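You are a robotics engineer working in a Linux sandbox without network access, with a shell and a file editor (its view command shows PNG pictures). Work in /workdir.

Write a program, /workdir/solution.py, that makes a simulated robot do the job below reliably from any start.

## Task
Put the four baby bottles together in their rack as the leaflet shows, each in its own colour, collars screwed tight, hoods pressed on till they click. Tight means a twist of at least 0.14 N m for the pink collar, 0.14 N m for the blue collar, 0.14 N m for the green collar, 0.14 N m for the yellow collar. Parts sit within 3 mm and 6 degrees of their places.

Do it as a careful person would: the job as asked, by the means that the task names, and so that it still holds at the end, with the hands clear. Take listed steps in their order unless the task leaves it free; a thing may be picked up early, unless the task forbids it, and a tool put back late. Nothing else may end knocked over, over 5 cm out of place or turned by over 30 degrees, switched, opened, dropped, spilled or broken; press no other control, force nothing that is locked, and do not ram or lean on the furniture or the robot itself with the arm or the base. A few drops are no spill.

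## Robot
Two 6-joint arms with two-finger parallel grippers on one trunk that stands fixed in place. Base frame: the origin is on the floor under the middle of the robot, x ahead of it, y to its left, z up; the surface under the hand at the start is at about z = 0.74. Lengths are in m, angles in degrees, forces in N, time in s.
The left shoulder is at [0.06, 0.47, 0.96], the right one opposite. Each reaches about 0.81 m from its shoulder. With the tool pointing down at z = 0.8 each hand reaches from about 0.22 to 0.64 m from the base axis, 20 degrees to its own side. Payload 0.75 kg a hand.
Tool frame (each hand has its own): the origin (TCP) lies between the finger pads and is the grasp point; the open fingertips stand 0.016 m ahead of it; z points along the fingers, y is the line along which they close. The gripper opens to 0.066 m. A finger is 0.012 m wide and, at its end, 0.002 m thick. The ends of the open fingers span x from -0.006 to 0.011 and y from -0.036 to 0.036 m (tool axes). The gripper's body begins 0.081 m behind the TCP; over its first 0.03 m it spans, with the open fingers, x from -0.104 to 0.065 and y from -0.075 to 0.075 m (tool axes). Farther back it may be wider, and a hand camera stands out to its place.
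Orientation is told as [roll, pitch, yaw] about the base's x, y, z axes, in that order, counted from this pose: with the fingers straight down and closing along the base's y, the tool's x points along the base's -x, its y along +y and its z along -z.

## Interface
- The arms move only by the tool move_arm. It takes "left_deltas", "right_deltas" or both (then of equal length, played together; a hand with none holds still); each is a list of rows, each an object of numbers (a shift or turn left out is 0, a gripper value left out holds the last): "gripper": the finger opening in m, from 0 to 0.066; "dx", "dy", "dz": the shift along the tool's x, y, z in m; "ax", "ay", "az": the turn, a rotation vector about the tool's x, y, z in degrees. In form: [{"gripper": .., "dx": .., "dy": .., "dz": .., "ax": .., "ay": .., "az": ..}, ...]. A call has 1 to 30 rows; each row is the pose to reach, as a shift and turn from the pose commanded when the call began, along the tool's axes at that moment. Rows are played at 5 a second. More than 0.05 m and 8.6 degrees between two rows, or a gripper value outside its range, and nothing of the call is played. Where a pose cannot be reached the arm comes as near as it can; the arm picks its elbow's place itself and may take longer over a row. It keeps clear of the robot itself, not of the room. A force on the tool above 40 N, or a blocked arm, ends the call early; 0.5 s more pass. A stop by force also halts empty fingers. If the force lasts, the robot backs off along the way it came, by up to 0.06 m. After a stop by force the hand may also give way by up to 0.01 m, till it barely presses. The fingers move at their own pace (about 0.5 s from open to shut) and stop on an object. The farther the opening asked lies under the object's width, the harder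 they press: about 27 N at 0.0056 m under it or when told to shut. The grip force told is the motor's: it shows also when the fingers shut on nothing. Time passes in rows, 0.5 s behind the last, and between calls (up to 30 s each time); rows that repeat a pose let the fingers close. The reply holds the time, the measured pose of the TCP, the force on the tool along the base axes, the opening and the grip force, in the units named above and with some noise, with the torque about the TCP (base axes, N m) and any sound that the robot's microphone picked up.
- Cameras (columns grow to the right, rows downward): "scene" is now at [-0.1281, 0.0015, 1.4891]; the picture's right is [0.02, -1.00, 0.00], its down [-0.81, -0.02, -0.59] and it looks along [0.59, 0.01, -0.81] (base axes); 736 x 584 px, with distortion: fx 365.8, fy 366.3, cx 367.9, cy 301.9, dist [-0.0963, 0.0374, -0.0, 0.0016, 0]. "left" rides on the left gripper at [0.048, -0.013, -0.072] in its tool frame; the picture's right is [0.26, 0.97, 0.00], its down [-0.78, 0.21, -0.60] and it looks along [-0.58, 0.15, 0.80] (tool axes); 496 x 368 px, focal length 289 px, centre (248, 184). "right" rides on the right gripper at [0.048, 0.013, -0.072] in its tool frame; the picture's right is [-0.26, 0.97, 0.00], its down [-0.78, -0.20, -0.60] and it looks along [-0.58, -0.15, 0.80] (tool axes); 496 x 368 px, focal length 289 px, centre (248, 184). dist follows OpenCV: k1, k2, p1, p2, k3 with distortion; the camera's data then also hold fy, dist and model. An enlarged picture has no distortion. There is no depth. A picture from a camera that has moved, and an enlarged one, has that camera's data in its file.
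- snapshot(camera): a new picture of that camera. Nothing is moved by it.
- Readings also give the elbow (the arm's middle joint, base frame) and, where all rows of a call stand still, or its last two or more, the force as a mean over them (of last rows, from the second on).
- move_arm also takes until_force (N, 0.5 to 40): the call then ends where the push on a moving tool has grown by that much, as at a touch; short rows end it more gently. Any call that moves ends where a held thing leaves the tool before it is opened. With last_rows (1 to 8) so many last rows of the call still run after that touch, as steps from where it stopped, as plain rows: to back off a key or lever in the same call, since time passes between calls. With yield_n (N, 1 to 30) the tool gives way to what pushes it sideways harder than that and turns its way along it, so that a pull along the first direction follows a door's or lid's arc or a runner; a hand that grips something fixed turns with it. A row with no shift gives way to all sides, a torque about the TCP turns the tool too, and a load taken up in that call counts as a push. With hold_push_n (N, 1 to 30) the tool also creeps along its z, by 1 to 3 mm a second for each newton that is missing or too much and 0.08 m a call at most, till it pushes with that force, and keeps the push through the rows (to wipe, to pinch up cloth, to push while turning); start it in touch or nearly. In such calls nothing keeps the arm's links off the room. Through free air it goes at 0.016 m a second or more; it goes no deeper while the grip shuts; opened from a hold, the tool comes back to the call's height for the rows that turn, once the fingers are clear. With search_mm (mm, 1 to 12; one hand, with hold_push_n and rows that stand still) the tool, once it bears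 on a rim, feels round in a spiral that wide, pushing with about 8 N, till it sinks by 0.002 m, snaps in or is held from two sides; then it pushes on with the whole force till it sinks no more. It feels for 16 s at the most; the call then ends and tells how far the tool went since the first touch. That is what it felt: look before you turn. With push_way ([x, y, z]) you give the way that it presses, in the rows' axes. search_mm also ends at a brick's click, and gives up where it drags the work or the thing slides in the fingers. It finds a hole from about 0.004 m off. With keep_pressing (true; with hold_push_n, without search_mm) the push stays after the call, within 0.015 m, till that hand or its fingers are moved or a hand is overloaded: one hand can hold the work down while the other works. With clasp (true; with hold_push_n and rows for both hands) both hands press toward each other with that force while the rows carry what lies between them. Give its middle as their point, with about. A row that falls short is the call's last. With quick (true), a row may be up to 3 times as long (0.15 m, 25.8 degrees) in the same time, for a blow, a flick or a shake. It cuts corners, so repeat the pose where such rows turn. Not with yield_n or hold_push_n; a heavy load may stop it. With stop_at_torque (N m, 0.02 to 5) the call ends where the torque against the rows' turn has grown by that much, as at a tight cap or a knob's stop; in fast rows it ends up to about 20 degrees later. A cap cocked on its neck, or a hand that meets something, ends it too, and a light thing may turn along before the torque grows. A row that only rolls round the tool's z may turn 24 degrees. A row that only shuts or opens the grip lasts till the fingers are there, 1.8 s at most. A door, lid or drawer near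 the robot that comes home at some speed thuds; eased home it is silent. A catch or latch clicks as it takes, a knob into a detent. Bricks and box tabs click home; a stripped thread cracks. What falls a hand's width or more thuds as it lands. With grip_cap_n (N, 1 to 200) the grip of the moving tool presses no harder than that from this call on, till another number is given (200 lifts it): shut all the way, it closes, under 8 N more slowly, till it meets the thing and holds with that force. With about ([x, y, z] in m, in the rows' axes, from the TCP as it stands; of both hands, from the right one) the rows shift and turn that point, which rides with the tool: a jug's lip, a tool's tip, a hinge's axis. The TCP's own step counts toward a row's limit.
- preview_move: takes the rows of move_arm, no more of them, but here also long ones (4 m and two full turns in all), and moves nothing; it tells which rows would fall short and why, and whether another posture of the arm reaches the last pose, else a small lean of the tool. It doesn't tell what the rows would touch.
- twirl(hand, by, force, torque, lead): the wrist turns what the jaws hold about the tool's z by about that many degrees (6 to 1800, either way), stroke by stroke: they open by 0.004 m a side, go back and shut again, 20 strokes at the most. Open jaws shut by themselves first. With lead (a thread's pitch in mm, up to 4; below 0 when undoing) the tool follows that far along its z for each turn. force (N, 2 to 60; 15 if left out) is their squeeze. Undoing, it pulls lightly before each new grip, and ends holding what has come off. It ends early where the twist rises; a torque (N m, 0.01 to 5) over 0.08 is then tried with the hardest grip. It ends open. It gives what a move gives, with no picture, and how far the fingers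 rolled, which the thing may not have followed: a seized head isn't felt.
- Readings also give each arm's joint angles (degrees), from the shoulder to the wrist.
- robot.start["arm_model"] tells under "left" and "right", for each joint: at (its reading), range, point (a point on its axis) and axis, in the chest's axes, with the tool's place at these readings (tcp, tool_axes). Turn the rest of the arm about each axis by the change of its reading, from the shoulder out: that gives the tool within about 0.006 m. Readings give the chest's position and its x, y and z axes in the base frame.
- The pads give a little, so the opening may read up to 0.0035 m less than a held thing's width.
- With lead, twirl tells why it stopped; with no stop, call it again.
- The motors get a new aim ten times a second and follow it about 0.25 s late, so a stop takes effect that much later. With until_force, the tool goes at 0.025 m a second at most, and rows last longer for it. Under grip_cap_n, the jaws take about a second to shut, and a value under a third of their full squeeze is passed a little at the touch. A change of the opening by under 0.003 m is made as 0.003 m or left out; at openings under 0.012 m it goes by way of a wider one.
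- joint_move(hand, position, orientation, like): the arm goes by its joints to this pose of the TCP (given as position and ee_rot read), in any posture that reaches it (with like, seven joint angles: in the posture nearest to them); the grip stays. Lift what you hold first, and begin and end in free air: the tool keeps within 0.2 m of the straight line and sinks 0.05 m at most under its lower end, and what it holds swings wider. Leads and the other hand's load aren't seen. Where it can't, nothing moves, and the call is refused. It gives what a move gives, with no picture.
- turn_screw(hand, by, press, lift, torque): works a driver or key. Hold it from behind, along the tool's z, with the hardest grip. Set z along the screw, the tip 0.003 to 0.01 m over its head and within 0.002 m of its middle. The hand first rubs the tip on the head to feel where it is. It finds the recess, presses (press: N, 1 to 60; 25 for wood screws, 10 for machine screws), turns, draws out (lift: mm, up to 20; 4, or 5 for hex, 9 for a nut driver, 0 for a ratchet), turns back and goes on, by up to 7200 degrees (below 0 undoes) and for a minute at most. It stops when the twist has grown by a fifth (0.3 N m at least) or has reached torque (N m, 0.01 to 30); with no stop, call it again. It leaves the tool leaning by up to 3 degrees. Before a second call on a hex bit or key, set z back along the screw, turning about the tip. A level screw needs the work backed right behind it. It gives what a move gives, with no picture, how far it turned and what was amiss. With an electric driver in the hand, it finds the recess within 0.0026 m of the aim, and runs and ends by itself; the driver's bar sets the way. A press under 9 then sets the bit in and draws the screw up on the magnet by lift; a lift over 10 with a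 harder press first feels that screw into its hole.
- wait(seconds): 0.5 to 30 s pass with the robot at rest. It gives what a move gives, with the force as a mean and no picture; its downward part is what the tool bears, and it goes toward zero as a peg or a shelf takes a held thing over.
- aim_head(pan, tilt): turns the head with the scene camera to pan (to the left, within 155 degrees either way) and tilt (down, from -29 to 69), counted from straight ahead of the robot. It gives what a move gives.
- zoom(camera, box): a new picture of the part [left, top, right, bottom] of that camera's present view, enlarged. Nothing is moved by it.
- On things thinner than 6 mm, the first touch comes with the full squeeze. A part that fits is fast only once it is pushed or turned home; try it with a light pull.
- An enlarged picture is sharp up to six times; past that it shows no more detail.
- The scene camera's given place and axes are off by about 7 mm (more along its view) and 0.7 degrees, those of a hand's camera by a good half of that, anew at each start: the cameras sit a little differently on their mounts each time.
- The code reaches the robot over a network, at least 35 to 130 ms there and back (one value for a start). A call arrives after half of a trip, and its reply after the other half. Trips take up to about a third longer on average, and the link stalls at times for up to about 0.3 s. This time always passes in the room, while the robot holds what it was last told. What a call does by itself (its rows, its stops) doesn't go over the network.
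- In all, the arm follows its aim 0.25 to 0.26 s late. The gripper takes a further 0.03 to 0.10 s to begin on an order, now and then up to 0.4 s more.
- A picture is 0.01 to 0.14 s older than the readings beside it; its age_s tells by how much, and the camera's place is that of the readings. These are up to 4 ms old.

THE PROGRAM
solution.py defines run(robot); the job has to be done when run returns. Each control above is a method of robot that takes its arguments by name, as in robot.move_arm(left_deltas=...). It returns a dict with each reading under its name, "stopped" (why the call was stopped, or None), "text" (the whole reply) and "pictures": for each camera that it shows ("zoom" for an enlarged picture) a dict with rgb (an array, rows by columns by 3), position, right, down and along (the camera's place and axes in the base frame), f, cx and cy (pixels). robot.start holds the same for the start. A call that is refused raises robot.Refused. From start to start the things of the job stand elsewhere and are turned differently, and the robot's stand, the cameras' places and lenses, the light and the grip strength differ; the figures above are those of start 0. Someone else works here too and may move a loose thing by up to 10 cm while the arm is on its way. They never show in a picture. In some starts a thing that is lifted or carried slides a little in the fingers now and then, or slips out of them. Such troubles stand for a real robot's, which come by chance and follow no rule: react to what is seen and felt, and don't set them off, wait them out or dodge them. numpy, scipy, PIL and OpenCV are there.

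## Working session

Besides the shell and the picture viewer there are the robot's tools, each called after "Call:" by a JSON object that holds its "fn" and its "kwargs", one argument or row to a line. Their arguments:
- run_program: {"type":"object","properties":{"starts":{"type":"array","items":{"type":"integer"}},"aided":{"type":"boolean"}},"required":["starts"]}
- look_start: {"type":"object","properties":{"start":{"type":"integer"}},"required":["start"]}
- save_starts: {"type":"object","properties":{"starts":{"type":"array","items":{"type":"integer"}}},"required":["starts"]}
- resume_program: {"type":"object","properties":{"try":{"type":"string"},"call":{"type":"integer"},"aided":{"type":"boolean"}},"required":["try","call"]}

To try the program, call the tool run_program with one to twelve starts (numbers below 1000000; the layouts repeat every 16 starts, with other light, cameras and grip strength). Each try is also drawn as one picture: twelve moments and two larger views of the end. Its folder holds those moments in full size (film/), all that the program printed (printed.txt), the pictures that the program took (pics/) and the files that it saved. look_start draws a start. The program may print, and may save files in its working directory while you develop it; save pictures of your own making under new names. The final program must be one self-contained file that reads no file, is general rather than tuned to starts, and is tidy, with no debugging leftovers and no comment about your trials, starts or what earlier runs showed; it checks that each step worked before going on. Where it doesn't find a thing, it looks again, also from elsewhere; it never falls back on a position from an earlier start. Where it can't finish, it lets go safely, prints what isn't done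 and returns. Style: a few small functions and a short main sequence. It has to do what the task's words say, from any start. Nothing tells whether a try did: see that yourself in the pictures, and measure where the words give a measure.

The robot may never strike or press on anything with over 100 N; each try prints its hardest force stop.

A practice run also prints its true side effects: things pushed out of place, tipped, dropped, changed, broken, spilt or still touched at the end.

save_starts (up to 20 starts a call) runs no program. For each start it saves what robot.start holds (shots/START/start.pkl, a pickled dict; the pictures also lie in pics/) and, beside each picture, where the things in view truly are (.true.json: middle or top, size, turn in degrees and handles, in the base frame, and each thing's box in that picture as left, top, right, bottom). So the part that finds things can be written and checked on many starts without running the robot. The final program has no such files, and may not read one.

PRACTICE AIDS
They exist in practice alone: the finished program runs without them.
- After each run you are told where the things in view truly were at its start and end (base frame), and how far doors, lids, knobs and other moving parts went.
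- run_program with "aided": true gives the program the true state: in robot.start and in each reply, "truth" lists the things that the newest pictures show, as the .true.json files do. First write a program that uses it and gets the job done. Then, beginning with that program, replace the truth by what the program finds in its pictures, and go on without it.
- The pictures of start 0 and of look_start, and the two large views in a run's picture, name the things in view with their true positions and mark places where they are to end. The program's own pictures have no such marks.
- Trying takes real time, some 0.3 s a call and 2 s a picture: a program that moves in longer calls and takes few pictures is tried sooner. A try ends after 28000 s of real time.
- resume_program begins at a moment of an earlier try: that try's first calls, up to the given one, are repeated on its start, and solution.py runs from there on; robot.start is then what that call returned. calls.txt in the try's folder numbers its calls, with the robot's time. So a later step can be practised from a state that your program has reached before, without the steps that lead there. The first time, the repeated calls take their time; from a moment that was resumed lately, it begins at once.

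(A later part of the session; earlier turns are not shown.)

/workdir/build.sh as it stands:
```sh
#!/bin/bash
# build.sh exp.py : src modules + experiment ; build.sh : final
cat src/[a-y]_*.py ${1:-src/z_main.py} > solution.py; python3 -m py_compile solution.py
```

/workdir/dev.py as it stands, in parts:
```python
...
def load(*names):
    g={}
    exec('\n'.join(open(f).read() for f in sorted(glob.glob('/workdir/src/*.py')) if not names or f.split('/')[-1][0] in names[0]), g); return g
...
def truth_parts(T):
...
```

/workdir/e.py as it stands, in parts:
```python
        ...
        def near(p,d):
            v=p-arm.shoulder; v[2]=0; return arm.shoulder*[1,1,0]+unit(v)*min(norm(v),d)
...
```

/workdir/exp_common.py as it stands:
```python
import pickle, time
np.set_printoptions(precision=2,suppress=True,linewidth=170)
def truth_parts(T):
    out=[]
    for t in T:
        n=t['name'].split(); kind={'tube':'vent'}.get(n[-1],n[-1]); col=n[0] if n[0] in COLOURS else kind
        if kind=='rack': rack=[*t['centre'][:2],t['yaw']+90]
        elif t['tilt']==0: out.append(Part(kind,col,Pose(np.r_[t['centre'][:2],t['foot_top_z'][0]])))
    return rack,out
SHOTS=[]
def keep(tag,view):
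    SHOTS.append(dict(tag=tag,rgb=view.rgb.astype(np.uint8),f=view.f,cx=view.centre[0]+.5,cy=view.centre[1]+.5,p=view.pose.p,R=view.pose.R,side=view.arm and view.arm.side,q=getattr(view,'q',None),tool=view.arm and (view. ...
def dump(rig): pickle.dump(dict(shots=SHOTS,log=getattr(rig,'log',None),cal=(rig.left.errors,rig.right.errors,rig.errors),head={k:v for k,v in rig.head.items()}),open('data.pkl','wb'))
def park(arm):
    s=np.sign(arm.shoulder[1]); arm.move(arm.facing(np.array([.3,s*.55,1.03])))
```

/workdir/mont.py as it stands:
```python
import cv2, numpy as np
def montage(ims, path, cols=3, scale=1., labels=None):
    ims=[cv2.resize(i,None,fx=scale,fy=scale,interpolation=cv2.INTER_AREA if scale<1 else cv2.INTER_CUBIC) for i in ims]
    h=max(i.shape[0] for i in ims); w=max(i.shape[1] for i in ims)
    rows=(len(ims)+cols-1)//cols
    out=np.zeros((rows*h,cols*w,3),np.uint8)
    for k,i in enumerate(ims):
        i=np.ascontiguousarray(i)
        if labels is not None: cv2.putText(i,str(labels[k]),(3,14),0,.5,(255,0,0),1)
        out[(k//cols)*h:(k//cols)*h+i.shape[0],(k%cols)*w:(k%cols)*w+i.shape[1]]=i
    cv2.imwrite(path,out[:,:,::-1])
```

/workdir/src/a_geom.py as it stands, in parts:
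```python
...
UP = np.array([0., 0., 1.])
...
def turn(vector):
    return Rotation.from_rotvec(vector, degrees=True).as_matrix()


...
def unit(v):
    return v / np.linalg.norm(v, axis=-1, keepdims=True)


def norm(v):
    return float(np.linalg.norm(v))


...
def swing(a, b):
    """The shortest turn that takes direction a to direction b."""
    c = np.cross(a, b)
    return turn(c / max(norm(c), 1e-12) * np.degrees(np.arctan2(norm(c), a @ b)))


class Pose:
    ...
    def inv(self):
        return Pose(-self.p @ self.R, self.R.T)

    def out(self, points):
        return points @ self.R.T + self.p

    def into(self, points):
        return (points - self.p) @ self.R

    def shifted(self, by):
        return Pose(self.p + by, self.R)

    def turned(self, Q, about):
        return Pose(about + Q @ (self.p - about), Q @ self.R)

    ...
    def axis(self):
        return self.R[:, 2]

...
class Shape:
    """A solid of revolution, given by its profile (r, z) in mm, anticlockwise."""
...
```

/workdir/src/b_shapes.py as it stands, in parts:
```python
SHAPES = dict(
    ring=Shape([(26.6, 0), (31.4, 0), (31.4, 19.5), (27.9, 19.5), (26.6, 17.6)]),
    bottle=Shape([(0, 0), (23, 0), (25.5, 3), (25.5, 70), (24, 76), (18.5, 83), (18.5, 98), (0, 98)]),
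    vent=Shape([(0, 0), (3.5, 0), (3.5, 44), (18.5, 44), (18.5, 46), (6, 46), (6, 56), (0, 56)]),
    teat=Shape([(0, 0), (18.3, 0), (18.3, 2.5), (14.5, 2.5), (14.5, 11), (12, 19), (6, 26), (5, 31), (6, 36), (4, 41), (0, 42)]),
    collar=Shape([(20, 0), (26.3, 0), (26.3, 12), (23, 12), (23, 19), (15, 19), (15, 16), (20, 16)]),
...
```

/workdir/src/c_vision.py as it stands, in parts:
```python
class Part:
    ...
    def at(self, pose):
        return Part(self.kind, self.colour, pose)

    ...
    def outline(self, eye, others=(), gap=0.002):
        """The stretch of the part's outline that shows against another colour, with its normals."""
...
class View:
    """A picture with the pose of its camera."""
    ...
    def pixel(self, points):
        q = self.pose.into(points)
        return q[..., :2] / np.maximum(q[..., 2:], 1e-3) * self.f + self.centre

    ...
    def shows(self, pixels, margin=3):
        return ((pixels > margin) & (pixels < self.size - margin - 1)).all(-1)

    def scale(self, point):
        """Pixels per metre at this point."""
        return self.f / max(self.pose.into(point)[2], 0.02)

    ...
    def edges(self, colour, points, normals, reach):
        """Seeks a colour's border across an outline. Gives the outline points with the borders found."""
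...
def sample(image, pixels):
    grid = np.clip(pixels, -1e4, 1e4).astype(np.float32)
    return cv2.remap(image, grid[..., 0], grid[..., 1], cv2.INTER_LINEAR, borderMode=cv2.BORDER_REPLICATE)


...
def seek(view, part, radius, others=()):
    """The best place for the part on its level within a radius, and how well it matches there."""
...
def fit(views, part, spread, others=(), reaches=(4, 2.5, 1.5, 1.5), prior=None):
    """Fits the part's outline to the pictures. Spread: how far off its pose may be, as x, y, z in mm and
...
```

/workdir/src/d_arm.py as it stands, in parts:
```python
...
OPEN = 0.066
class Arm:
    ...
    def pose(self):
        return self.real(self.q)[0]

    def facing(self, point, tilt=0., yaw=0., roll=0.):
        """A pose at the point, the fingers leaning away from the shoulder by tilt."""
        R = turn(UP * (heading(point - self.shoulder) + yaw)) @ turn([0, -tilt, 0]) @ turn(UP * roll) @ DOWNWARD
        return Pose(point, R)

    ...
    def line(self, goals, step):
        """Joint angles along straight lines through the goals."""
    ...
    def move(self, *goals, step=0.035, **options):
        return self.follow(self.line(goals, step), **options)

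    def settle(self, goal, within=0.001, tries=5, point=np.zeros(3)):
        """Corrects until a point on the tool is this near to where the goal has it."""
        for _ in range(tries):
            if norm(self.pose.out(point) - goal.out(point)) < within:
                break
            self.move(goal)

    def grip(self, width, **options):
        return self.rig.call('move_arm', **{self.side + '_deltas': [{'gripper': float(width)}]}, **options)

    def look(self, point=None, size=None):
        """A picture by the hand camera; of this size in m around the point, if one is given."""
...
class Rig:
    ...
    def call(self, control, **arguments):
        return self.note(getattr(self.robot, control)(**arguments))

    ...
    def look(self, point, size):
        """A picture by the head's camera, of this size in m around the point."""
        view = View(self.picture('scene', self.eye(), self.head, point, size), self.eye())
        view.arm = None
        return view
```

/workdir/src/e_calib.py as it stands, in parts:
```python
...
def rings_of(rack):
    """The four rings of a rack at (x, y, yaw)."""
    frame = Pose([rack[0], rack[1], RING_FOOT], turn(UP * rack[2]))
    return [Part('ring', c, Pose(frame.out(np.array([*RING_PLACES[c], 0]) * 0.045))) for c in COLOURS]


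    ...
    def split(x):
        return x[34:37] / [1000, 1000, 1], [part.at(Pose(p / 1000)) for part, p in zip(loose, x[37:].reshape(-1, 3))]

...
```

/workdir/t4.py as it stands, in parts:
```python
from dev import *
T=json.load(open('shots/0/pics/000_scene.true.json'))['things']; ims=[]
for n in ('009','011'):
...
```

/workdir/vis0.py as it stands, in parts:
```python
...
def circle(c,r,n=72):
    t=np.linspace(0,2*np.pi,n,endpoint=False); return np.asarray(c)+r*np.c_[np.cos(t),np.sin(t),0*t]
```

```bash
cd /workdir
cat >> dev.py <<'E'
def shot_view(s):
    v=View(s,Pose(s['p'],s['R'])); v.tag=s['tag']; v.tool=s['tool'] and Pose(*s['tool']); v.side=s['side']; v.width=s.get('width'); v.q=s.get('q'); return v
def run_data(name):
    D=pickle.load(open(f'/workdir/runs/{name}/data.pkl','rb')); D['views']=[shot_view(s) for s in D['shots']]; return D
E
python3 -c "
from dev import *
D=run_data('007_start0'); V=[v for v in D['views'] if v.tag!='cal']
montage([V[i].rgb.astype(np.uint8) for i in (1,3,5,7,9,6)],'v/a.png',cols=3)
for l in D['log']:
    d=l['q']-l['goal']
for side in ('left','right'):
  G=[l for l in D['log'] if l['side']==side]
  for j in range(6):
    for w in (-1,0,1):
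      e=np.array([l['q'][j]-l['goal'][j] for l in G if l['way'][j]==w and l['n']>1]); f=np.array([l['q'][j]-l['goal'][j] for l in G if l['way'][j]==w and l['n']==1])
      print(f'{side[0]} j{j} w{w:+d}',*[f'{x.mean():.2f}+-{x.std():.2f}({len(x)})' if len(x) else '-' for x in (e,f)],end=' | ')
    print()
"
```

```text
l j0 w-1 -0.12+-0.26(9) 0.01+-0.00(1) | l j0 w+0 -0.05+-0.00(1) -0.16+-0.10(6) | l j0 w+1 0.03+-0.11(6) -0.13+-0.13(9) | 
l j1 w-1 -0.30+-0.29(7) -0.07+-0.20(8) | l j1 w+0 - - | l j1 w+1 -0.20+-0.37(9) 0.18+-0.15(8) | 
l j2 w-1 0.20+-0.31(10) 0.02+-0.06(4) | l j2 w+0 - -0.00+-0.03(4) | l j2 w+1 -0.23+-0.46(6) -0.16+-0.12(8) | 
l j3 w-1 -0.72+-1.42(5) -0.17+-0.51(4) | l j3 w+0 -0.13+-0.09(3) -0.81+-0.00(1) | l j3 w+1 0.39+-0.75(8) -1.31+-1.37(11) | 
l j4 w-1 0.25+-0.32(8) -0.16+-0.18(5) | l j4 w+0 - -0.05+-0.11(6) | l j4 w+1 -0.26+-0.19(8) -0.15+-0.32(5) | 
l j5 w-1 -0.16+-0.69(11) 1.74+-1.46(7) | l j5 w+0 - 0.26+-0.70(7) | l j5 w+1 0.47+-1.53(5) 0.19+-0.24(2) | 
r j0 w-1 -0.21+-0.28(11) 0.02+-0.11(9) | r j0 w+0 - 0.01+-0.02(4) | r j0 w+1 -0.20+-0.17(9) -0.05+-0.23(10) | 
r j1 w-1 -0.16+-0.36(7) 0.01+-0.07(14) | r j1 w+0 -0.08+-0.00(1) 0.13+-0.11(3) | r j1 w+1 -0.11+-0.33(12) 0.18+-0.05(6) | 
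r j2 w-1 -0.00+-0.51(11) -0.26+-0.10(2) | r j2 w+0 - 0.01+-0.04(2) | r j2 w+1 -0.20+-0.20(9) -0.22+-0.11(19) | 
r j3 w-1 -0.33+-1.05(9) 0.22+-1.61(14) | r j3 w+0 0.22+-0.15(3) - | r j3 w+1 1.07+-1.62(8) -0.63+-2.32(9) | 
r j4 w-1 0.06+-0.32(12) -0.08+-0.19(6) | r j4 w+0 - -0.02+-0.16(11) | r j4 w+1 -0.22+-0.25(8) 0.05+-0.23(6) | 
r j5 w-1 -0.72+-1.45(12) 0.92+-2.61(7) | r j5 w+0 1.07+-0.00(1) -0.13+-0.41(5) | r j5 w+1 0.32+-1.09(7) -0.22+-1.77(11) | 
```

View /workdir/v/a.png

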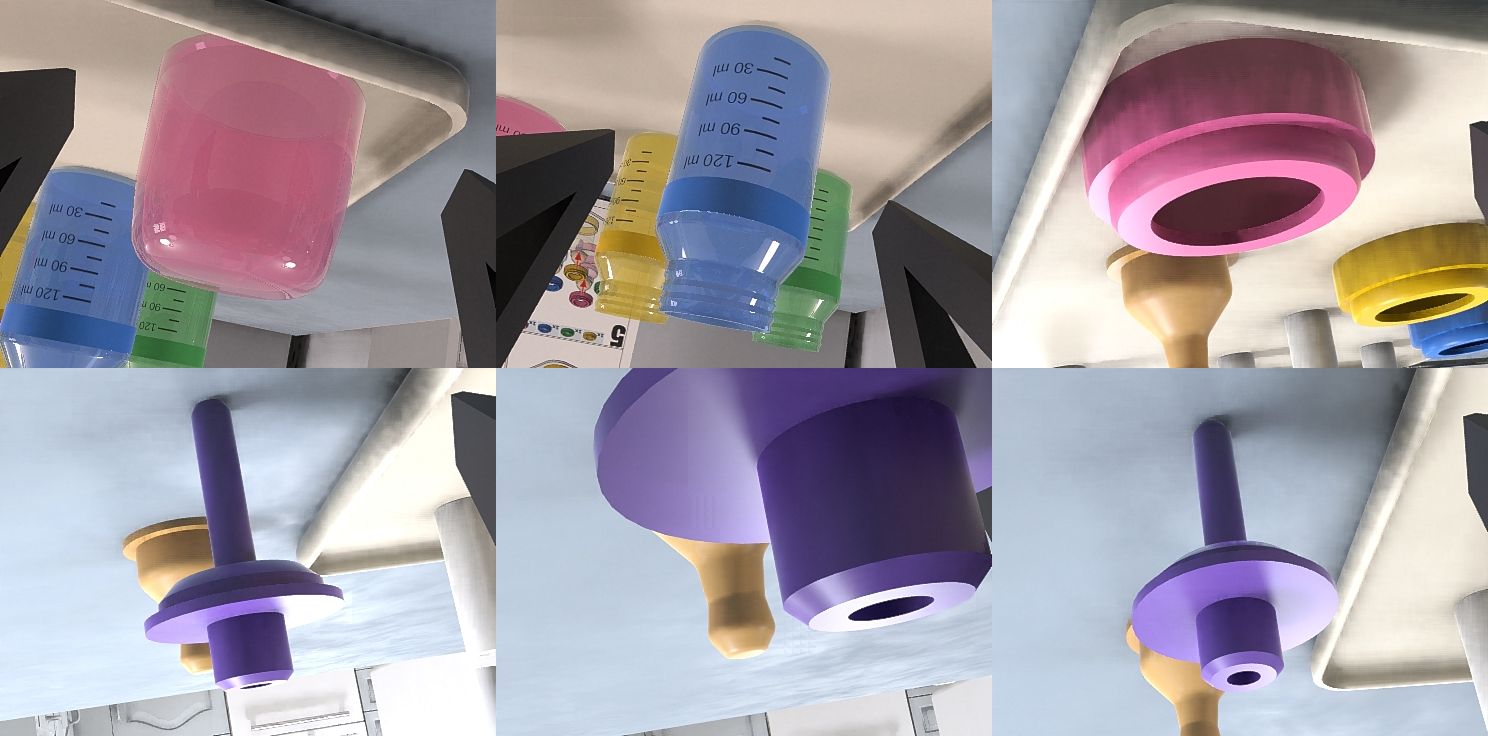

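```bash
cd /workdir; cat > t5.py <<'E'
from dev import *
D=run_data('007_start0'); V=[v for v in D['views'] if v.tag!='cal']
P=[Part('hood','pink',Pose([.356,.4937,.744])),Part('bottle','blue',Pose([.478,.4517,.744])),Part('collar','pink',Pose([.3488,-.2692,.744])),Part('vent','vent',Pose([.4945,-.3375,.74])),Part('teat','teat',Pose([.5784,-.3388,.74]))]
ims=[]
for k,(part,vs) in enumerate(zip(P,[(0,1),(2,3),(4,5),(6,7),(8,9)])):
    views=[V[i] for i in vs]
    q,g,A=fit(views,part,[2,2,2,.3,.3]); print(part,g,(q.pose.p-part.pose.p)*1000,q.pose.lean)
    for v in views[::-1][:1 if k<3 else 2]:
        q1,g,A=fit([v],q,[1,1,1,.1,.1])
        S=6 if part.kind=='bottle' else 10
        H=int(part.shape.height*1000)+8
        x,z=np.meshgrid((np.arange(60*S)+.5)/S-30,H-4-(np.arange(H*S)+.5)/S)
        e=q1.pose.into(v.pose.p); side=unit(np.cross(UP,e))
        im=sample(v.rgb,v.pixel(q1.pose.out(x[...,None]*side/1000+z[...,None]*UP/1000))).astype(np.uint8)
        im=draw_=im.copy()
        pts=q1.outline(v.pose.p,gap=.001)[0]; loc=q1.pose.into(pts); n=unit(e*[1,1,0]); t=(e@n)/((e-loc)@n); pp=e+(loc-e)*t[:,None]
        for a,b in zip(pp@side*1000,pp[:,2]*1000): cv2.circle(im,(int((a+30)*S),int((H-4-b)*S)),1,(255,255,0),-1)
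        for zz in range(0,H-4,5): cv2.line(im,(30*S-4,(H-4-zz)*S),(30*S+4,(H-4-zz)*S),(255,255,255)); cv2.putText(im,str(zz),(30*S+6,(H-4-zz)*S+3),0,.35,(255,255,255))
        cv2.putText(im,f'elev {np.degrees(np.arctan2(e[2]-part.shape.height/2,np.hypot(*e[:2]))):.0f} d {np.hypot(*e[:2])*1000:.0f} z {e[2]*1000:.0f}',(3,12),0,.4,(255,0,0))
        ims.append(im)
montage([ims[i] for i in (0,1,2,3,5,6)],'v/a.png',cols=3,scale=.85)
E
python3 t5.py
```

```text
pink hood 0.437125748502994 [ 6.66  2.34 -1.16] 0.15219569026433868
blue bottle 0.5481798715203426 [ 5.47  1.38 -0.63] 0.4893602805694594
pink collar 0.6012658227848101 [ 2.03  2.03 -3.77] 0.40223144474209904
vent 0.5689655172413793 [ 1.97  0.31 -4.66] 0.20490024747267843
teat 0.4745098039215686 [ 2.1   0.13 -2.77] 0.015517533198081109
```

View /workdir/v/a.png

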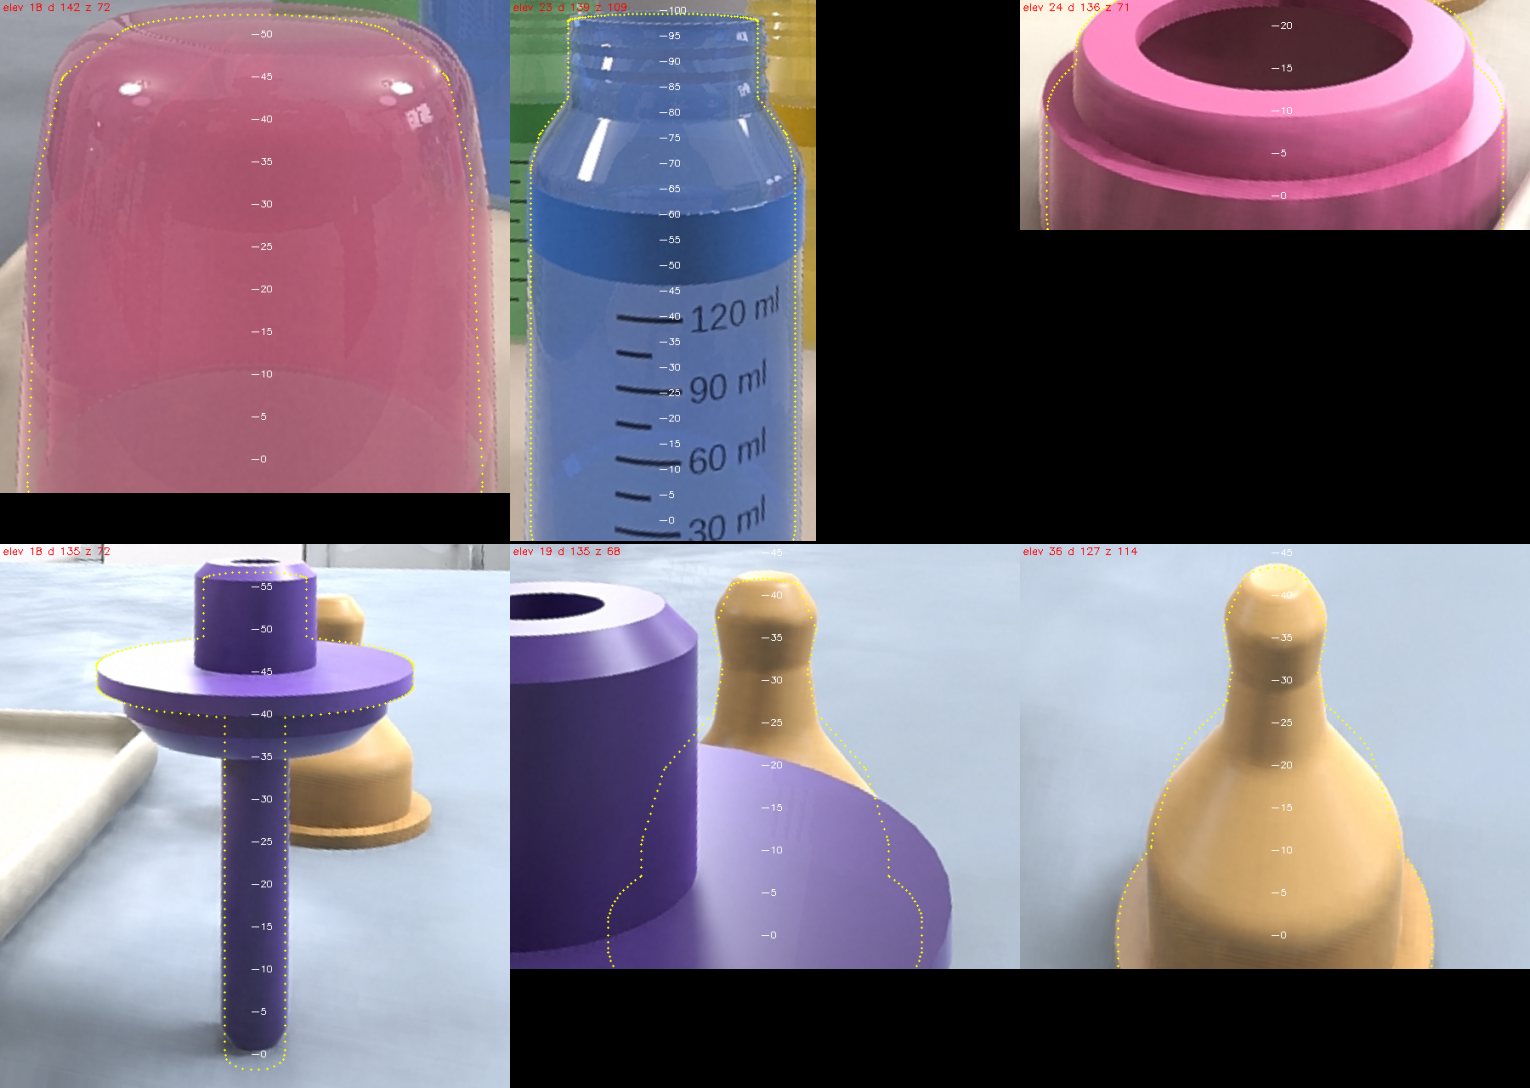

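```bash
cd /workdir; cat > t6.py <<'E'
from dev import *
import dev,sys
G=dev.fit.__globals__
D=run_data('007_start0'); V=D['views']
prof=dict(
 vent=(lambda a:[(0,0),(a[0]-1,0),(a[0],1.5),(a[0],a[1]),(a[2],a[1]),(a[3],a[4]),(a[3],a[5]),(18.5,a[5]),(18.5,a[6]),(a[7],a[6]),(a[7],54.5),(a[7]-1.5,56),(0,56)],[3.9,38,12.5,15.4,40.7,42.7,45,7.1]),
 teat=(lambda a:[(0,0),(18.3,0),(18.3,a[0]),(a[1],a[0]),(a[1],a[2]),(a[3],17),(a[4],a[5]),(a[6],31.5),(a[7],38),(a[8],41),(2.5,42),(0,42)],[2,15,11,12,6,25,5.1,6,4.5]),
 collar=(lambda a:[(20,0),(a[0],0),(26.4,1),(26.4,a[1]),(a[2],a[1]),(a[2],a[5]),(a[3],a[5]),(a[3],a[4]),(20,a[4])],[26,13.5,23.4,16.3,16,19]),
 hood=(lambda a:[(0,0),(a[0],0),(a[1],20),(a[2],40),(a[3],46),(a[4],49),(a[5],50),(0,50)],[26.3,25.5,23.5,22,19,15]),
 bottle=(lambda a:[(0,0),(a[0],0),(a[1],3),(a[1],56),(a[2],56),(a[2],a[3]),(a[6],75),(a[4],a[5]),(a[4],98),(0,98)],[23,25.6,26,68.5,18.7,82,23]))
T=truth_parts(json.load(open('shots/0/pics/000_scene.true.json'))['things'])
for kind in sys.argv[1:]:
    f,a=prof[kind]; a=np.array(a,float); SHAPES[kind]=Shape(f(a)); obs=[]
    for part in T:
        if part.kind!=kind or (kind=='vent' and part.pose.p[2]>.75): continue
        part=part.at(part.pose.shifted([0,-.002,0])); others=[o for o in T if o is not part and norm(o.pose.p-part.pose.p)>.01]
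        for v in V:
            if v.shows(v.pixel(part.middle),30):
                q,s=seek(v,part,.008,others); q,g,A=fit([v],q,[3,3,2,.2,.2],others)
                if s>.5 and g>.45 and v.scale(q.middle)>1000: obs.append([v,q,others])
    def cost(a,keep=False):
        SHAPES[kind]=Shape(f(a)); c=[]
        for o in obs:
            v,q,others=o; q=q.at(q.pose); q,g,A=fit([v],q,[3,3,2,.2,.2],(),reaches=(1.5,))
            mm=v.scale(q.middle)/1000; P,e,n=v.edges(q.colour,*q.outline(v.pose.p,(),.001),max(2,round(1.5*mm))); r=((v.pixel(P)-e)*n).sum(1)/max(mm,1.5)/.3
            c.append(np.mean(np.log1p(r**2))*min(mm,3))
            if keep: o[1]=q
        return np.mean(c)
    best=cost(a,True); print(kind,len(obs),best)
    for st in (.8,.5,.3,.15):
        for k in range(len(a)):
            for sg in (1,-1):
                b=a.copy(); b[k]+=sg*st; c=cost(b)
                if c<best: best,a=c,b; break
        best=cost(a,True)
    print(kind,round(best,3),[(round(float(x),1),round(float(y),1)) for x,y in f(a)],flush=True)
E
(python3 t6.py vent teat collar > o1.txt &  python3 t6.py hood bottle > o2.txt; wait); cat o1.txt o2.txt
```

```text
vent 7 0.854729463146173
vent 0.713 [(0.0, 0.0), (2.8, 0.0), (3.8, 1.5), (3.8, 38.0), (12.8, 38.0), (16.2, 40.4), (16.2, 42.7), (18.5, 42.7), (18.5, 45.0), (7.2, 45.0), (7.2, 54.5), (5.8, 56.0), (0.0, 56.0)]
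teat 17 0.7312838064806799
teat 0.551 [(0.0, 0.0), (18.3, 0.0), (18.3, 2.6), (14.8, 2.6), (14.8, 12.3), (11.5, 17.0), (6.0, 24.5), (5.1, 31.5), (6.0, 38.0), (4.2, 41.0), (2.5, 42.0), (0.0, 42.0)]
collar 8 1.5929196637764682
collar 0.964 [(20.0, 0.0), (26.2, 0.0), (26.4, 1.0), (26.4, 13.5), (22.2, 13.5), (22.2, 18.9), (15.8, 18.9), (15.8, 16.3), (20.0, 16.3)]
hood 3 3.600968589713201
hood 2.824 [(0.0, 0.0), (27.2, 0.0), (25.6, 20.0), (24.4, 40.0), (22.2, 46.0), (19.0, 49.0), (15.8, 50.0), (0.0, 50.0)]
bottle 17 1.718736432660229
bottle 1.543 [(0.0, 0.0), (24.0, 0.0), (25.5, 3.0), (25.5, 56.0), (26.0, 56.0), (26.0, 70.0), (23.8, 75.0), (18.8, 82.8), (18.8, 98.0), (0.0, 98.0)]
```

```bash
cd /workdir; cat > src/b_shapes.py <<'E'
SHAPES = dict(
    ring=Shape([(26.6, 0), (31.4, 0), (31.4, 19.5), (27.9, 19.5), (26.6, 17.6)]),
    bottle=Shape([(0, 0), (24, 0), (25.5, 3), (25.5, 56), (26, 56), (26, 70), (23.8, 75), (18.8, 82.8), (18.8, 98), (0, 98)]),
    vent=Shape([(0, 0), (2.8, 0), (3.8, 1.5), (3.8, 38), (12.8, 38), (15.8, 40.4), (15.8, 42.7), (18.5, 42.7), (18.5, 45),
                (7.2, 45), (7.2, 54.5), (5.8, 56), (0, 56)]),
    teat=Shape([(0, 0), (18.3, 0), (18.3, 2.6), (14.8, 2.6), (14.8, 12.3), (11.5, 17), (6, 24.5), (5.1, 31.5), (6, 38),
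                (4.2, 41), (2.5, 42), (0, 42)]),
    collar=Shape([(20, 0), (26.4, 0), (26.4, 13.5), (22.6, 13.5), (22.6, 19), (15.8, 19), (15.8, 16.3), (20, 16.3)]),
    hood=Shape([(0, 0), (26.4, 0), (25.3, 20), (23.9, 40), (22, 46), (19, 49), (15.8, 50), (0, 50)]))


E
cat >> exp_common.py <<'E'
PAD=np.array([.0025,0,.010])
TIPS=dict(bottle=.084,vent=.0465,teat=.0045,collar=.003,hood=.02)
WIDTH=dict(bottle=.0376,vent=.0144,teat=.0296,collar=.0528,hood=.05)
def hold_pose(arm,foot,kind,tilt,yaw=0,roll=0):
    g=arm.facing(foot,tilt,yaw,roll); g=g.shifted(foot-g.out(PAD))
    low=g.out(np.array([[.011,0,.016],[-.006,0,.016]]))[:,2].min()
    return g.shifted(UP*(foot[2]+TIPS[kind]-low))
def least_tilt(arm,p,z):
    for t in range(0,50,5):
        g=arm.facing(np.array([p[0],p[1],z]),t)
        if norm(g.out(np.array([0,0,-.2]))-arm.shoulder)<.585: return t
    return 50
def lift(arm,z):
    p=arm.pose.shifted(UP*(z-arm.pose.p[2])); v=p.out(np.array([0,0,-.2]))-arm.shoulder
    if norm(v)>.595: p=p.shifted(-unit(v*[1,1,0])*(norm(v)-.595)*1.2)
    return p
def travel(arm,g,z=.93):
    a=lift(arm,max(z,arm.pose.p[2])); p=g.shifted(UP*max(0,z-g.p[2])); v=p.out(np.array([0,0,-.2]))-arm.shoulder
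    if norm(v)>.595: p=p.shifted(-unit(v*[1,1,0])*(norm(v)-.595)*1.2)
    arm.move(a,p,g)
def TR(rig,names,near=None,view=True):
    r=rig.robot.zoom(camera='scene',box=[120,150,620,450]) 
    for t in r.get('truth',[]):
        if any(n in t['name'] for n in names) and (near is None or norm(np.array(t['centre'][:2])-near[:2])<.04): print('    T',t['name'],t['centre'],t['yaw'],t['tilt'])
def ST(arm,tag=''):
    l=arm.rig.last; s=arm.side; snd=[x for x in l['text'].split('\n') if not x.startswith(('left_','right_','chest','head','time','left j','right j'))]
    print(f"  {tag} t={l['time_s']} p={arm.pose.p*1000} F={l[s+'_force']} T={l[s+'_torque']} g={arm.width},{l[s+'_grip_force']} {snd}")
def pick(arm,part,tilt,force,yaw=0,roll=0):
    g=hold_pose(arm,part.pose.p,part.kind,tilt,yaw,roll); arm.grip(min(OPEN,WIDTH[part.kind]+.02))
    travel(arm,g.shifted(UP*.04)); v=keep('pre_'+part.kind,arm.look()); q,s=seek(v,part,.012); q,sh,A=fit([v],q,[5,5,1,.1,.1])
    print('pick',part,round(s,2),round(sh,2),(q.pose.p-part.pose.p)*1000)
    g=hold_pose(arm,q.pose.p,part.kind,tilt,yaw,roll); arm.settle(g.shifted(UP*.02),.0015,2); arm.move(g,step=.007); print('  err',(arm.pose.p-g.p)*1000); arm.settle(g,.0015,3)
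    keep('at_'+part.kind,arm.look()); arm.grip(0,grip_cap_n=force); ST(arm,'gripped'); held=arm.pose.inv()@q.pose
    arm.move(arm.pose.shifted(UP*.06),step=.015); v=keep('held_'+part.kind,arm.look()); e=q.at(arm.pose@held); f,sh,A=fit([v],e,[3,3,3,3,3]); print('  held',round(sh,2),(f.pose.p-e.pose.p)*1000,round(f.pose.lean,1),np.sqrt(np.diag(np.linalg.inv(A))))
    arm.held=f.at(arm.pose.inv()@f.pose)
def tool_for(arm,foot,yaw=0):
    h=arm.held.pose; t=np.degrees(np.arccos(-h.axis[2])); g=arm.facing(foot,t,yaw); p=g@h
    g=g.turned(swing(p.axis,UP),p.p); return g.shifted(foot-p.p)
def lower(arm,foot,above,yaw=0,over=.002):
    g=tool_for(arm,foot,yaw); travel(arm,g.shifted(UP*(above+.01)),.96); arm.move(g.shifted(UP*above)); arm.settle(g.shifted(UP*above),.0008,4,arm.held.pose.p)
    print('  above',((arm.pose@arm.held.pose).p-foot)*1000); keep('above_'+arm.held.kind,arm.look()); keep('scene',arm.rig.look(foot+UP*.03,.16))
    arm.move(g.shifted(-UP*over),step=.004); print('  down',((arm.pose@arm.held.pose).p-foot)*1000); ST(arm); keep('down_'+arm.held.kind,arm.look()); keep('scene',arm.rig.look(foot+UP*.03,.16))
def release(arm):
    arm.grip(min(OPEN,WIDTH[arm.held.kind]+.012)); ST(arm,'open'); arm.move(arm.pose.shifted(UP*.06),step=.012); keep('after_'+arm.held.kind,arm.look()); arm.held=None
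def setup(robot,cal):
    rig=Rig(robot); rig.log=[]; D=pickle.load(open(f'/workdir/runs/{cal}/data.pkl','rb')); rig.left.errors,rig.right.errors,rig.errors=D['cal']; rig.head=D['head']; return rig
E
cat > exp.py <<'E'
def run(robot):
    rig=setup(robot,'007_start0')
    try: body(rig)
    finally: dump(rig)
def body(rig):
    robot=rig.robot; L,R=rig.arms
    for a in rig.arms: park(a)
    rig.call('aim_head',pan=0,tilt=48); r=robot.snapshot(camera='scene')
    rack,parts=truth_parts(r['truth']); parts=[p.at(p.pose.shifted([0,-.002,0])) for p in parts]
    by=lambda kind,col,near=[0,0]:min([p for p in parts if p.kind==kind and p.colour==col],key=lambda p:norm(p.pose.p[:2]-near))
    ring=rings_of(rack)[2]
    g=L.facing(ring.pose.p); wall=ring.pose.p+g.R[:,1]*.029; g=Pose(wall+UP*.021,g.R)
    L.grip(.03); travel(L,g.shifted(UP*.03)); L.move(g,step=.01); L.settle(g,.002,2); L.grip(0); ST(L,'wall'); keep('wall',L.look())
    to=np.array([.37,.07,0])-[*rack[:2],0]; g2=g.turned(turn(UP*-rack[2]),np.array([*rack[:2],0])).shifted(to)
    L.move(g2,step=.012); ST(L,'dragged'); print((L.pose.p-g2.p)*1000); L.settle(g2,.002,2); TR(rig,['rack']); L.grip(.025); L.move(L.pose.shifted(UP*.1)); TR(rig,['rack'])
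    rack,_=truth_parts(robot.snapshot(camera='scene')['truth']); ring=rings_of(rack)[1]
    b=by('bottle','blue'); g=L.facing(ring.pose.p+UP*.15,least_tilt(L,ring.pose.p,.9)); travel(L,g.shifted(-unit(g.p-L.shoulder)*[.04,.04,0])); v=keep('ring',L.look()); q,s=seek(v,ring,.01); q,sh,A=fit([v],q,[5,5,1,.1,.1]); print('ring',s,sh,(q.pose.p-ring.pose.p)*1000)
    foot=q.pose.p*[1,1,0]+UP*.748; tl=least_tilt(L,foot,.9); tr=least_tilt(R,foot,.9); print('tilts',tl,tr)
    pick(L,b,tl,12); TR(rig,['blue feeding']); lower(L,foot,.028); TR(rig,['blue feeding','rack']); release(L); TR(rig,['blue feeding','rack']); park(L)
    g=R.facing(foot+UP*.14,tr); travel(R,g); v=keep('bottle',R.look()); bt=b.at(Pose(foot)); q,s=seek(v,bt,.008,[ring]); q,sh,A=fit([v],q,[5,5,1,.1,.1],[ring]); print('bottle',s,sh,(q.pose.p-foot)*1000); foot=q.pose.p
    pick(R,by('vent','vent',[.495,-.335]),tr,8); lower(R,foot+UP*(.098-.0427),.012); TR(rig,['blue feeding','vent'],foot); release(R); TR(rig,['blue feeding','vent'],foot)
    pick(R,by('teat','teat',[.423,-.085]),tr,6); lower(R,foot+UP*.1003,.016); TR(rig,['teat','vent'],foot); release(R); TR(rig,['teat','vent'],foot)
    pick(R,by('collar','blue'),tr,15); lower(R,foot+UP*.093,.055,30,.006); TR(rig,['blue','teat','vent'],foot)
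    pickle.dump((foot,R.held.pose.p,R.held.pose.R,L.aim,R.aim),open('state.pkl','wb'))
E
cat exp_common.py exp.py > e.py; ./build.sh e.py
```

```text
(no output)
```

Call:
{"fn": "run_program", "kwargs": {
  "starts": [0],
  "aided": true
}}

```text
start 0: the program crashed; ended at 39 s after 33 calls; force stops 0; side effects: bb bottle1 is still touched; picture: runs/008_start0/film.png
truly, at the start (base frame, m): bottle rack middle [0.469, 0.14, 0.754], turned -74.0 degrees; pink feeding bottle middle [0.567, 0.327, 0.793], turned -119.0 degrees; vent tube middle [0.495, -0.335, 0.768], turned 104.0 degrees; teat middle [0.351, -0.168, 0.765], turned -90.0 degrees; blue feeding bottle middle [0.477, 0.453, 0.793], turned -73.0 degrees; vent tube middle [0.567, -0.084, 0.782], turned -90.0 degrees; teat middle [0.423, -0.085, 0.765], turned -90.0 degrees; green feeding bottle middle [0.565, 0.497, 0.793], turned -69.0 degrees; vent tube middle [0.619, -0.17, 0.768], turned -5.0 degrees; teat middle [0.424, -0.251, 0.765], turned -90.0 degrees; yellow feeding bottle middle [0.566, 0.412, 0.793], turned -44.0 degrees; vent tube middle [0.495, -0.167, 0.782], turned -90.0 degrees; teat middle [0.579, -0.336, 0.761], turned -127.0 degrees; pink collar middle [0.35, -0.267, 0.753], turned -36.0 degrees; pink hood middle [0.354, 0.495, 0.769], turned -179.0 degrees; blue collar middle [0.495, -0.084, 0.753], turned -90.0 degrees
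truly, at the end (base frame, m): bottle rack middle [0.355, 0.068, 0.754], turned -102.0 degrees; pink feeding bottle middle [0.567, 0.327, 0.793], turned -119.0 degrees; vent tube middle [0.495, -0.335, 0.768], turned 104.0 degrees; teat middle [0.351, -0.168, 0.765], turned -90.0 degrees; blue feeding bottle middle [0.477, 0.453, 0.852], turned -74.0 degrees; vent tube middle [0.567, -0.084, 0.782], turned -90.0 degrees; teat middle [0.423, -0.085, 0.765], turned -90.0 degrees; green feeding bottle middle [0.565, 0.497, 0.793], turned -69.0 degrees; vent tube middle [0.619, -0.17, 0.768], turned -5.0 degrees; teat middle [0.424, -0.251, 0.765], turned -90.0 degrees; yellow feeding bottle middle [0.566, 0.412, 0.793], turned -44.0 degrees; vent tube middle [0.495, -0.167, 0.782], turned -90.0 degrees; teat middle [0.579, -0.336, 0.761], turned -127.0 degrees; pink collar middle [0.35, -0.267, 0.753], turned -36.0 degrees; pink hood middle [0.354, 0.495, 0.769], turned -179.0 degrees; blue collar middle [0.495, -0.084, 0.753], turned -90.0 degrees
  wall t=16.6 p=[433.22 192.93 770.29] F=[0.7, -0.2, 0.2] T=[0.11, 0.04, 0.12] g=0.0035,27.5 []
  dragged t=19.1 p=[351.67 136.07 768.05] F=[6.8, -4.6, -1.3] T=[0.16, -0.03, 0.15] g=0.0035,26.8 []
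[ 2.55  4.96 -2.45]
    T bottle rack [0.355, 0.068, 0.755] -102.0 0
    T bottle rack [0.355, 0.068, 0.754] -102.0 0
ring 0.8451537359328497 0.8141263940520446 [ 0.21 -1.36 -1.33]
tilts 0 5
pick blue bottle 0.71 0.66 [1.8  0.65 0.8 ]
  err [-0.57 -0.68 -1.77]
  gripped t=36.6 p=[481.71 451.07 844.94] F=[1.7, 0.2, 0.5] T=[-0.03, 0.04, -0.02] g=0.0377,10.0 []
  held 0.96 [11.86  0.88  4.46] 10.1 [0.1  0.13 0.23 0.27 0.17]
    T blue feeding bottle [0.477, 0.453, 0.852] -74.0 0
Traceback (most recent call last):
  File "solution.py", line 616, in run
    try: body(rig)
         ~~~~^^^^^
  File "solution.py", line 632, in body
    pick(L,b,tl,12); TR(rig,['blue feeding']); lower(L,foot,.028); TR(rig,['blue feeding','rack']); release(L); TR(rig,['blue feeding','rack']); park(L)
                                               ~~~~~^^^^^^^^^^^^^
  File "solution.py", line 607, in lower
    g=tool_for(arm,foot,yaw); travel(arm,g.shifted(UP*(above+.01)),.96); arm.move(g.shifted(UP*above)); arm.settle(g.shifted(UP*above),.0008,4,arm.held.pose.p)
                              ~~~~~~^^^^^^^^^^^^^^^^^^^^^^^^^^^^^^^^^^^
  File "solution.py", line 587, in travel
    arm.move(a,p,g)
    ~~~~~~~~^^^^^^^
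  File "solution.py", line 437, in move
    return self.follow(self.line(goals, step), **options)
                       ~~~~~~~~~^^^^^^^^^^^^^
  File "solution.py", line 393, in line
    raise Trouble('out of reach')
<run_path>.Trouble: out of reach
```

```bash
cd /workdir; d=$(ls -d runs/* | tail -1); head -c 3600 $d/printed.txt; tail -2 $d/calls.txt; python3 -c "
from dev import *
D=run_data('$(basename $d)'); V=D['views']; print([(i,v.tag) for i,v in enumerate(V)])
idx=[i for i,v in enumerate(V) if v.tag.startswith(('wall','held','down','after'))]
montage([V[i].rgb.astype(np.uint8) for i in idx],'v/a.png',cols=4,scale=.75,labels=[V[i].tag for i in idx])"
```

```text
  wall t=16.6 p=[433.22 192.93 770.29] F=[0.7, -0.2, 0.2] T=[0.11, 0.04, 0.12] g=0.0035,27.5 []
  dragged t=19.1 p=[351.67 136.07 768.05] F=[6.8, -4.6, -1.3] T=[0.16, -0.03, 0.15] g=0.0035,26.8 []
[ 2.55  4.96 -2.45]
    T bottle rack [0.355, 0.068, 0.755] -102.0 0
    T bottle rack [0.355, 0.068, 0.754] -102.0 0
ring 0.8451537359328497 0.8141263940520446 [ 0.21 -1.36 -1.33]
tilts 0 5
pick blue bottle 0.71 0.66 [1.8  0.65 0.8 ]
  err [-0.57 -0.68 -1.77]
  gripped t=36.6 p=[481.71 451.07 844.94] F=[1.7, 0.2, 0.5] T=[-0.03, 0.04, -0.02] g=0.0377,10.0 []
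  held 0.96 [11.86  0.88  4.46] 10.1 [0.1  0.13 0.23 0.27 0.17]
    T blue feeding bottle [0.477, 0.453, 0.852] -74.0 0
Traceback (most recent call last):
  File "solution.py", line 616, in run
    try: body(rig)
         ~~~~^^^^^
  File "solution.py", line 632, in body
    pick(L,b,tl,12); TR(rig,['blue feeding']); lower(L,foot,.028); TR(rig,['blue feeding','rack']); release(L); TR(rig,['blue feeding','rack']); park(L)
                                               ~~~~~^^^^^^^^^^^^^
  File "solution.py", line 607, in lower
    g=tool_for(arm,foot,yaw); travel(arm,g.shifted(UP*(above+.01)),.96); arm.move(g.shifted(UP*above)); arm.settle(g.shifted(UP*above),.0008,4,arm.held.pose.p)
                              ~~~~~~^^^^^^^^^^^^^^^^^^^^^^^^^^^^^^^^^^^
  File "solution.py", line 587, in travel
    arm.move(a,p,g)
    ~~~~~~~~^^^^^^^
  File "solution.py", line 437, in move
    return self.follow(self.line(goals, step), **options)
                       ~~~~~~~~~^^^^^^^^^^^^^
  File "solution.py", line 393, in line
    raise Trouble('out of reach')
<run_path>.Trouble: out of reach
32 38.3 s snapshot
33 38.5 s zoom
[(0, 'wall'), (1, 'ring'), (2, 'pre_bottle'), (3, 'at_bottle'), (4, 'held_bottle')]
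```

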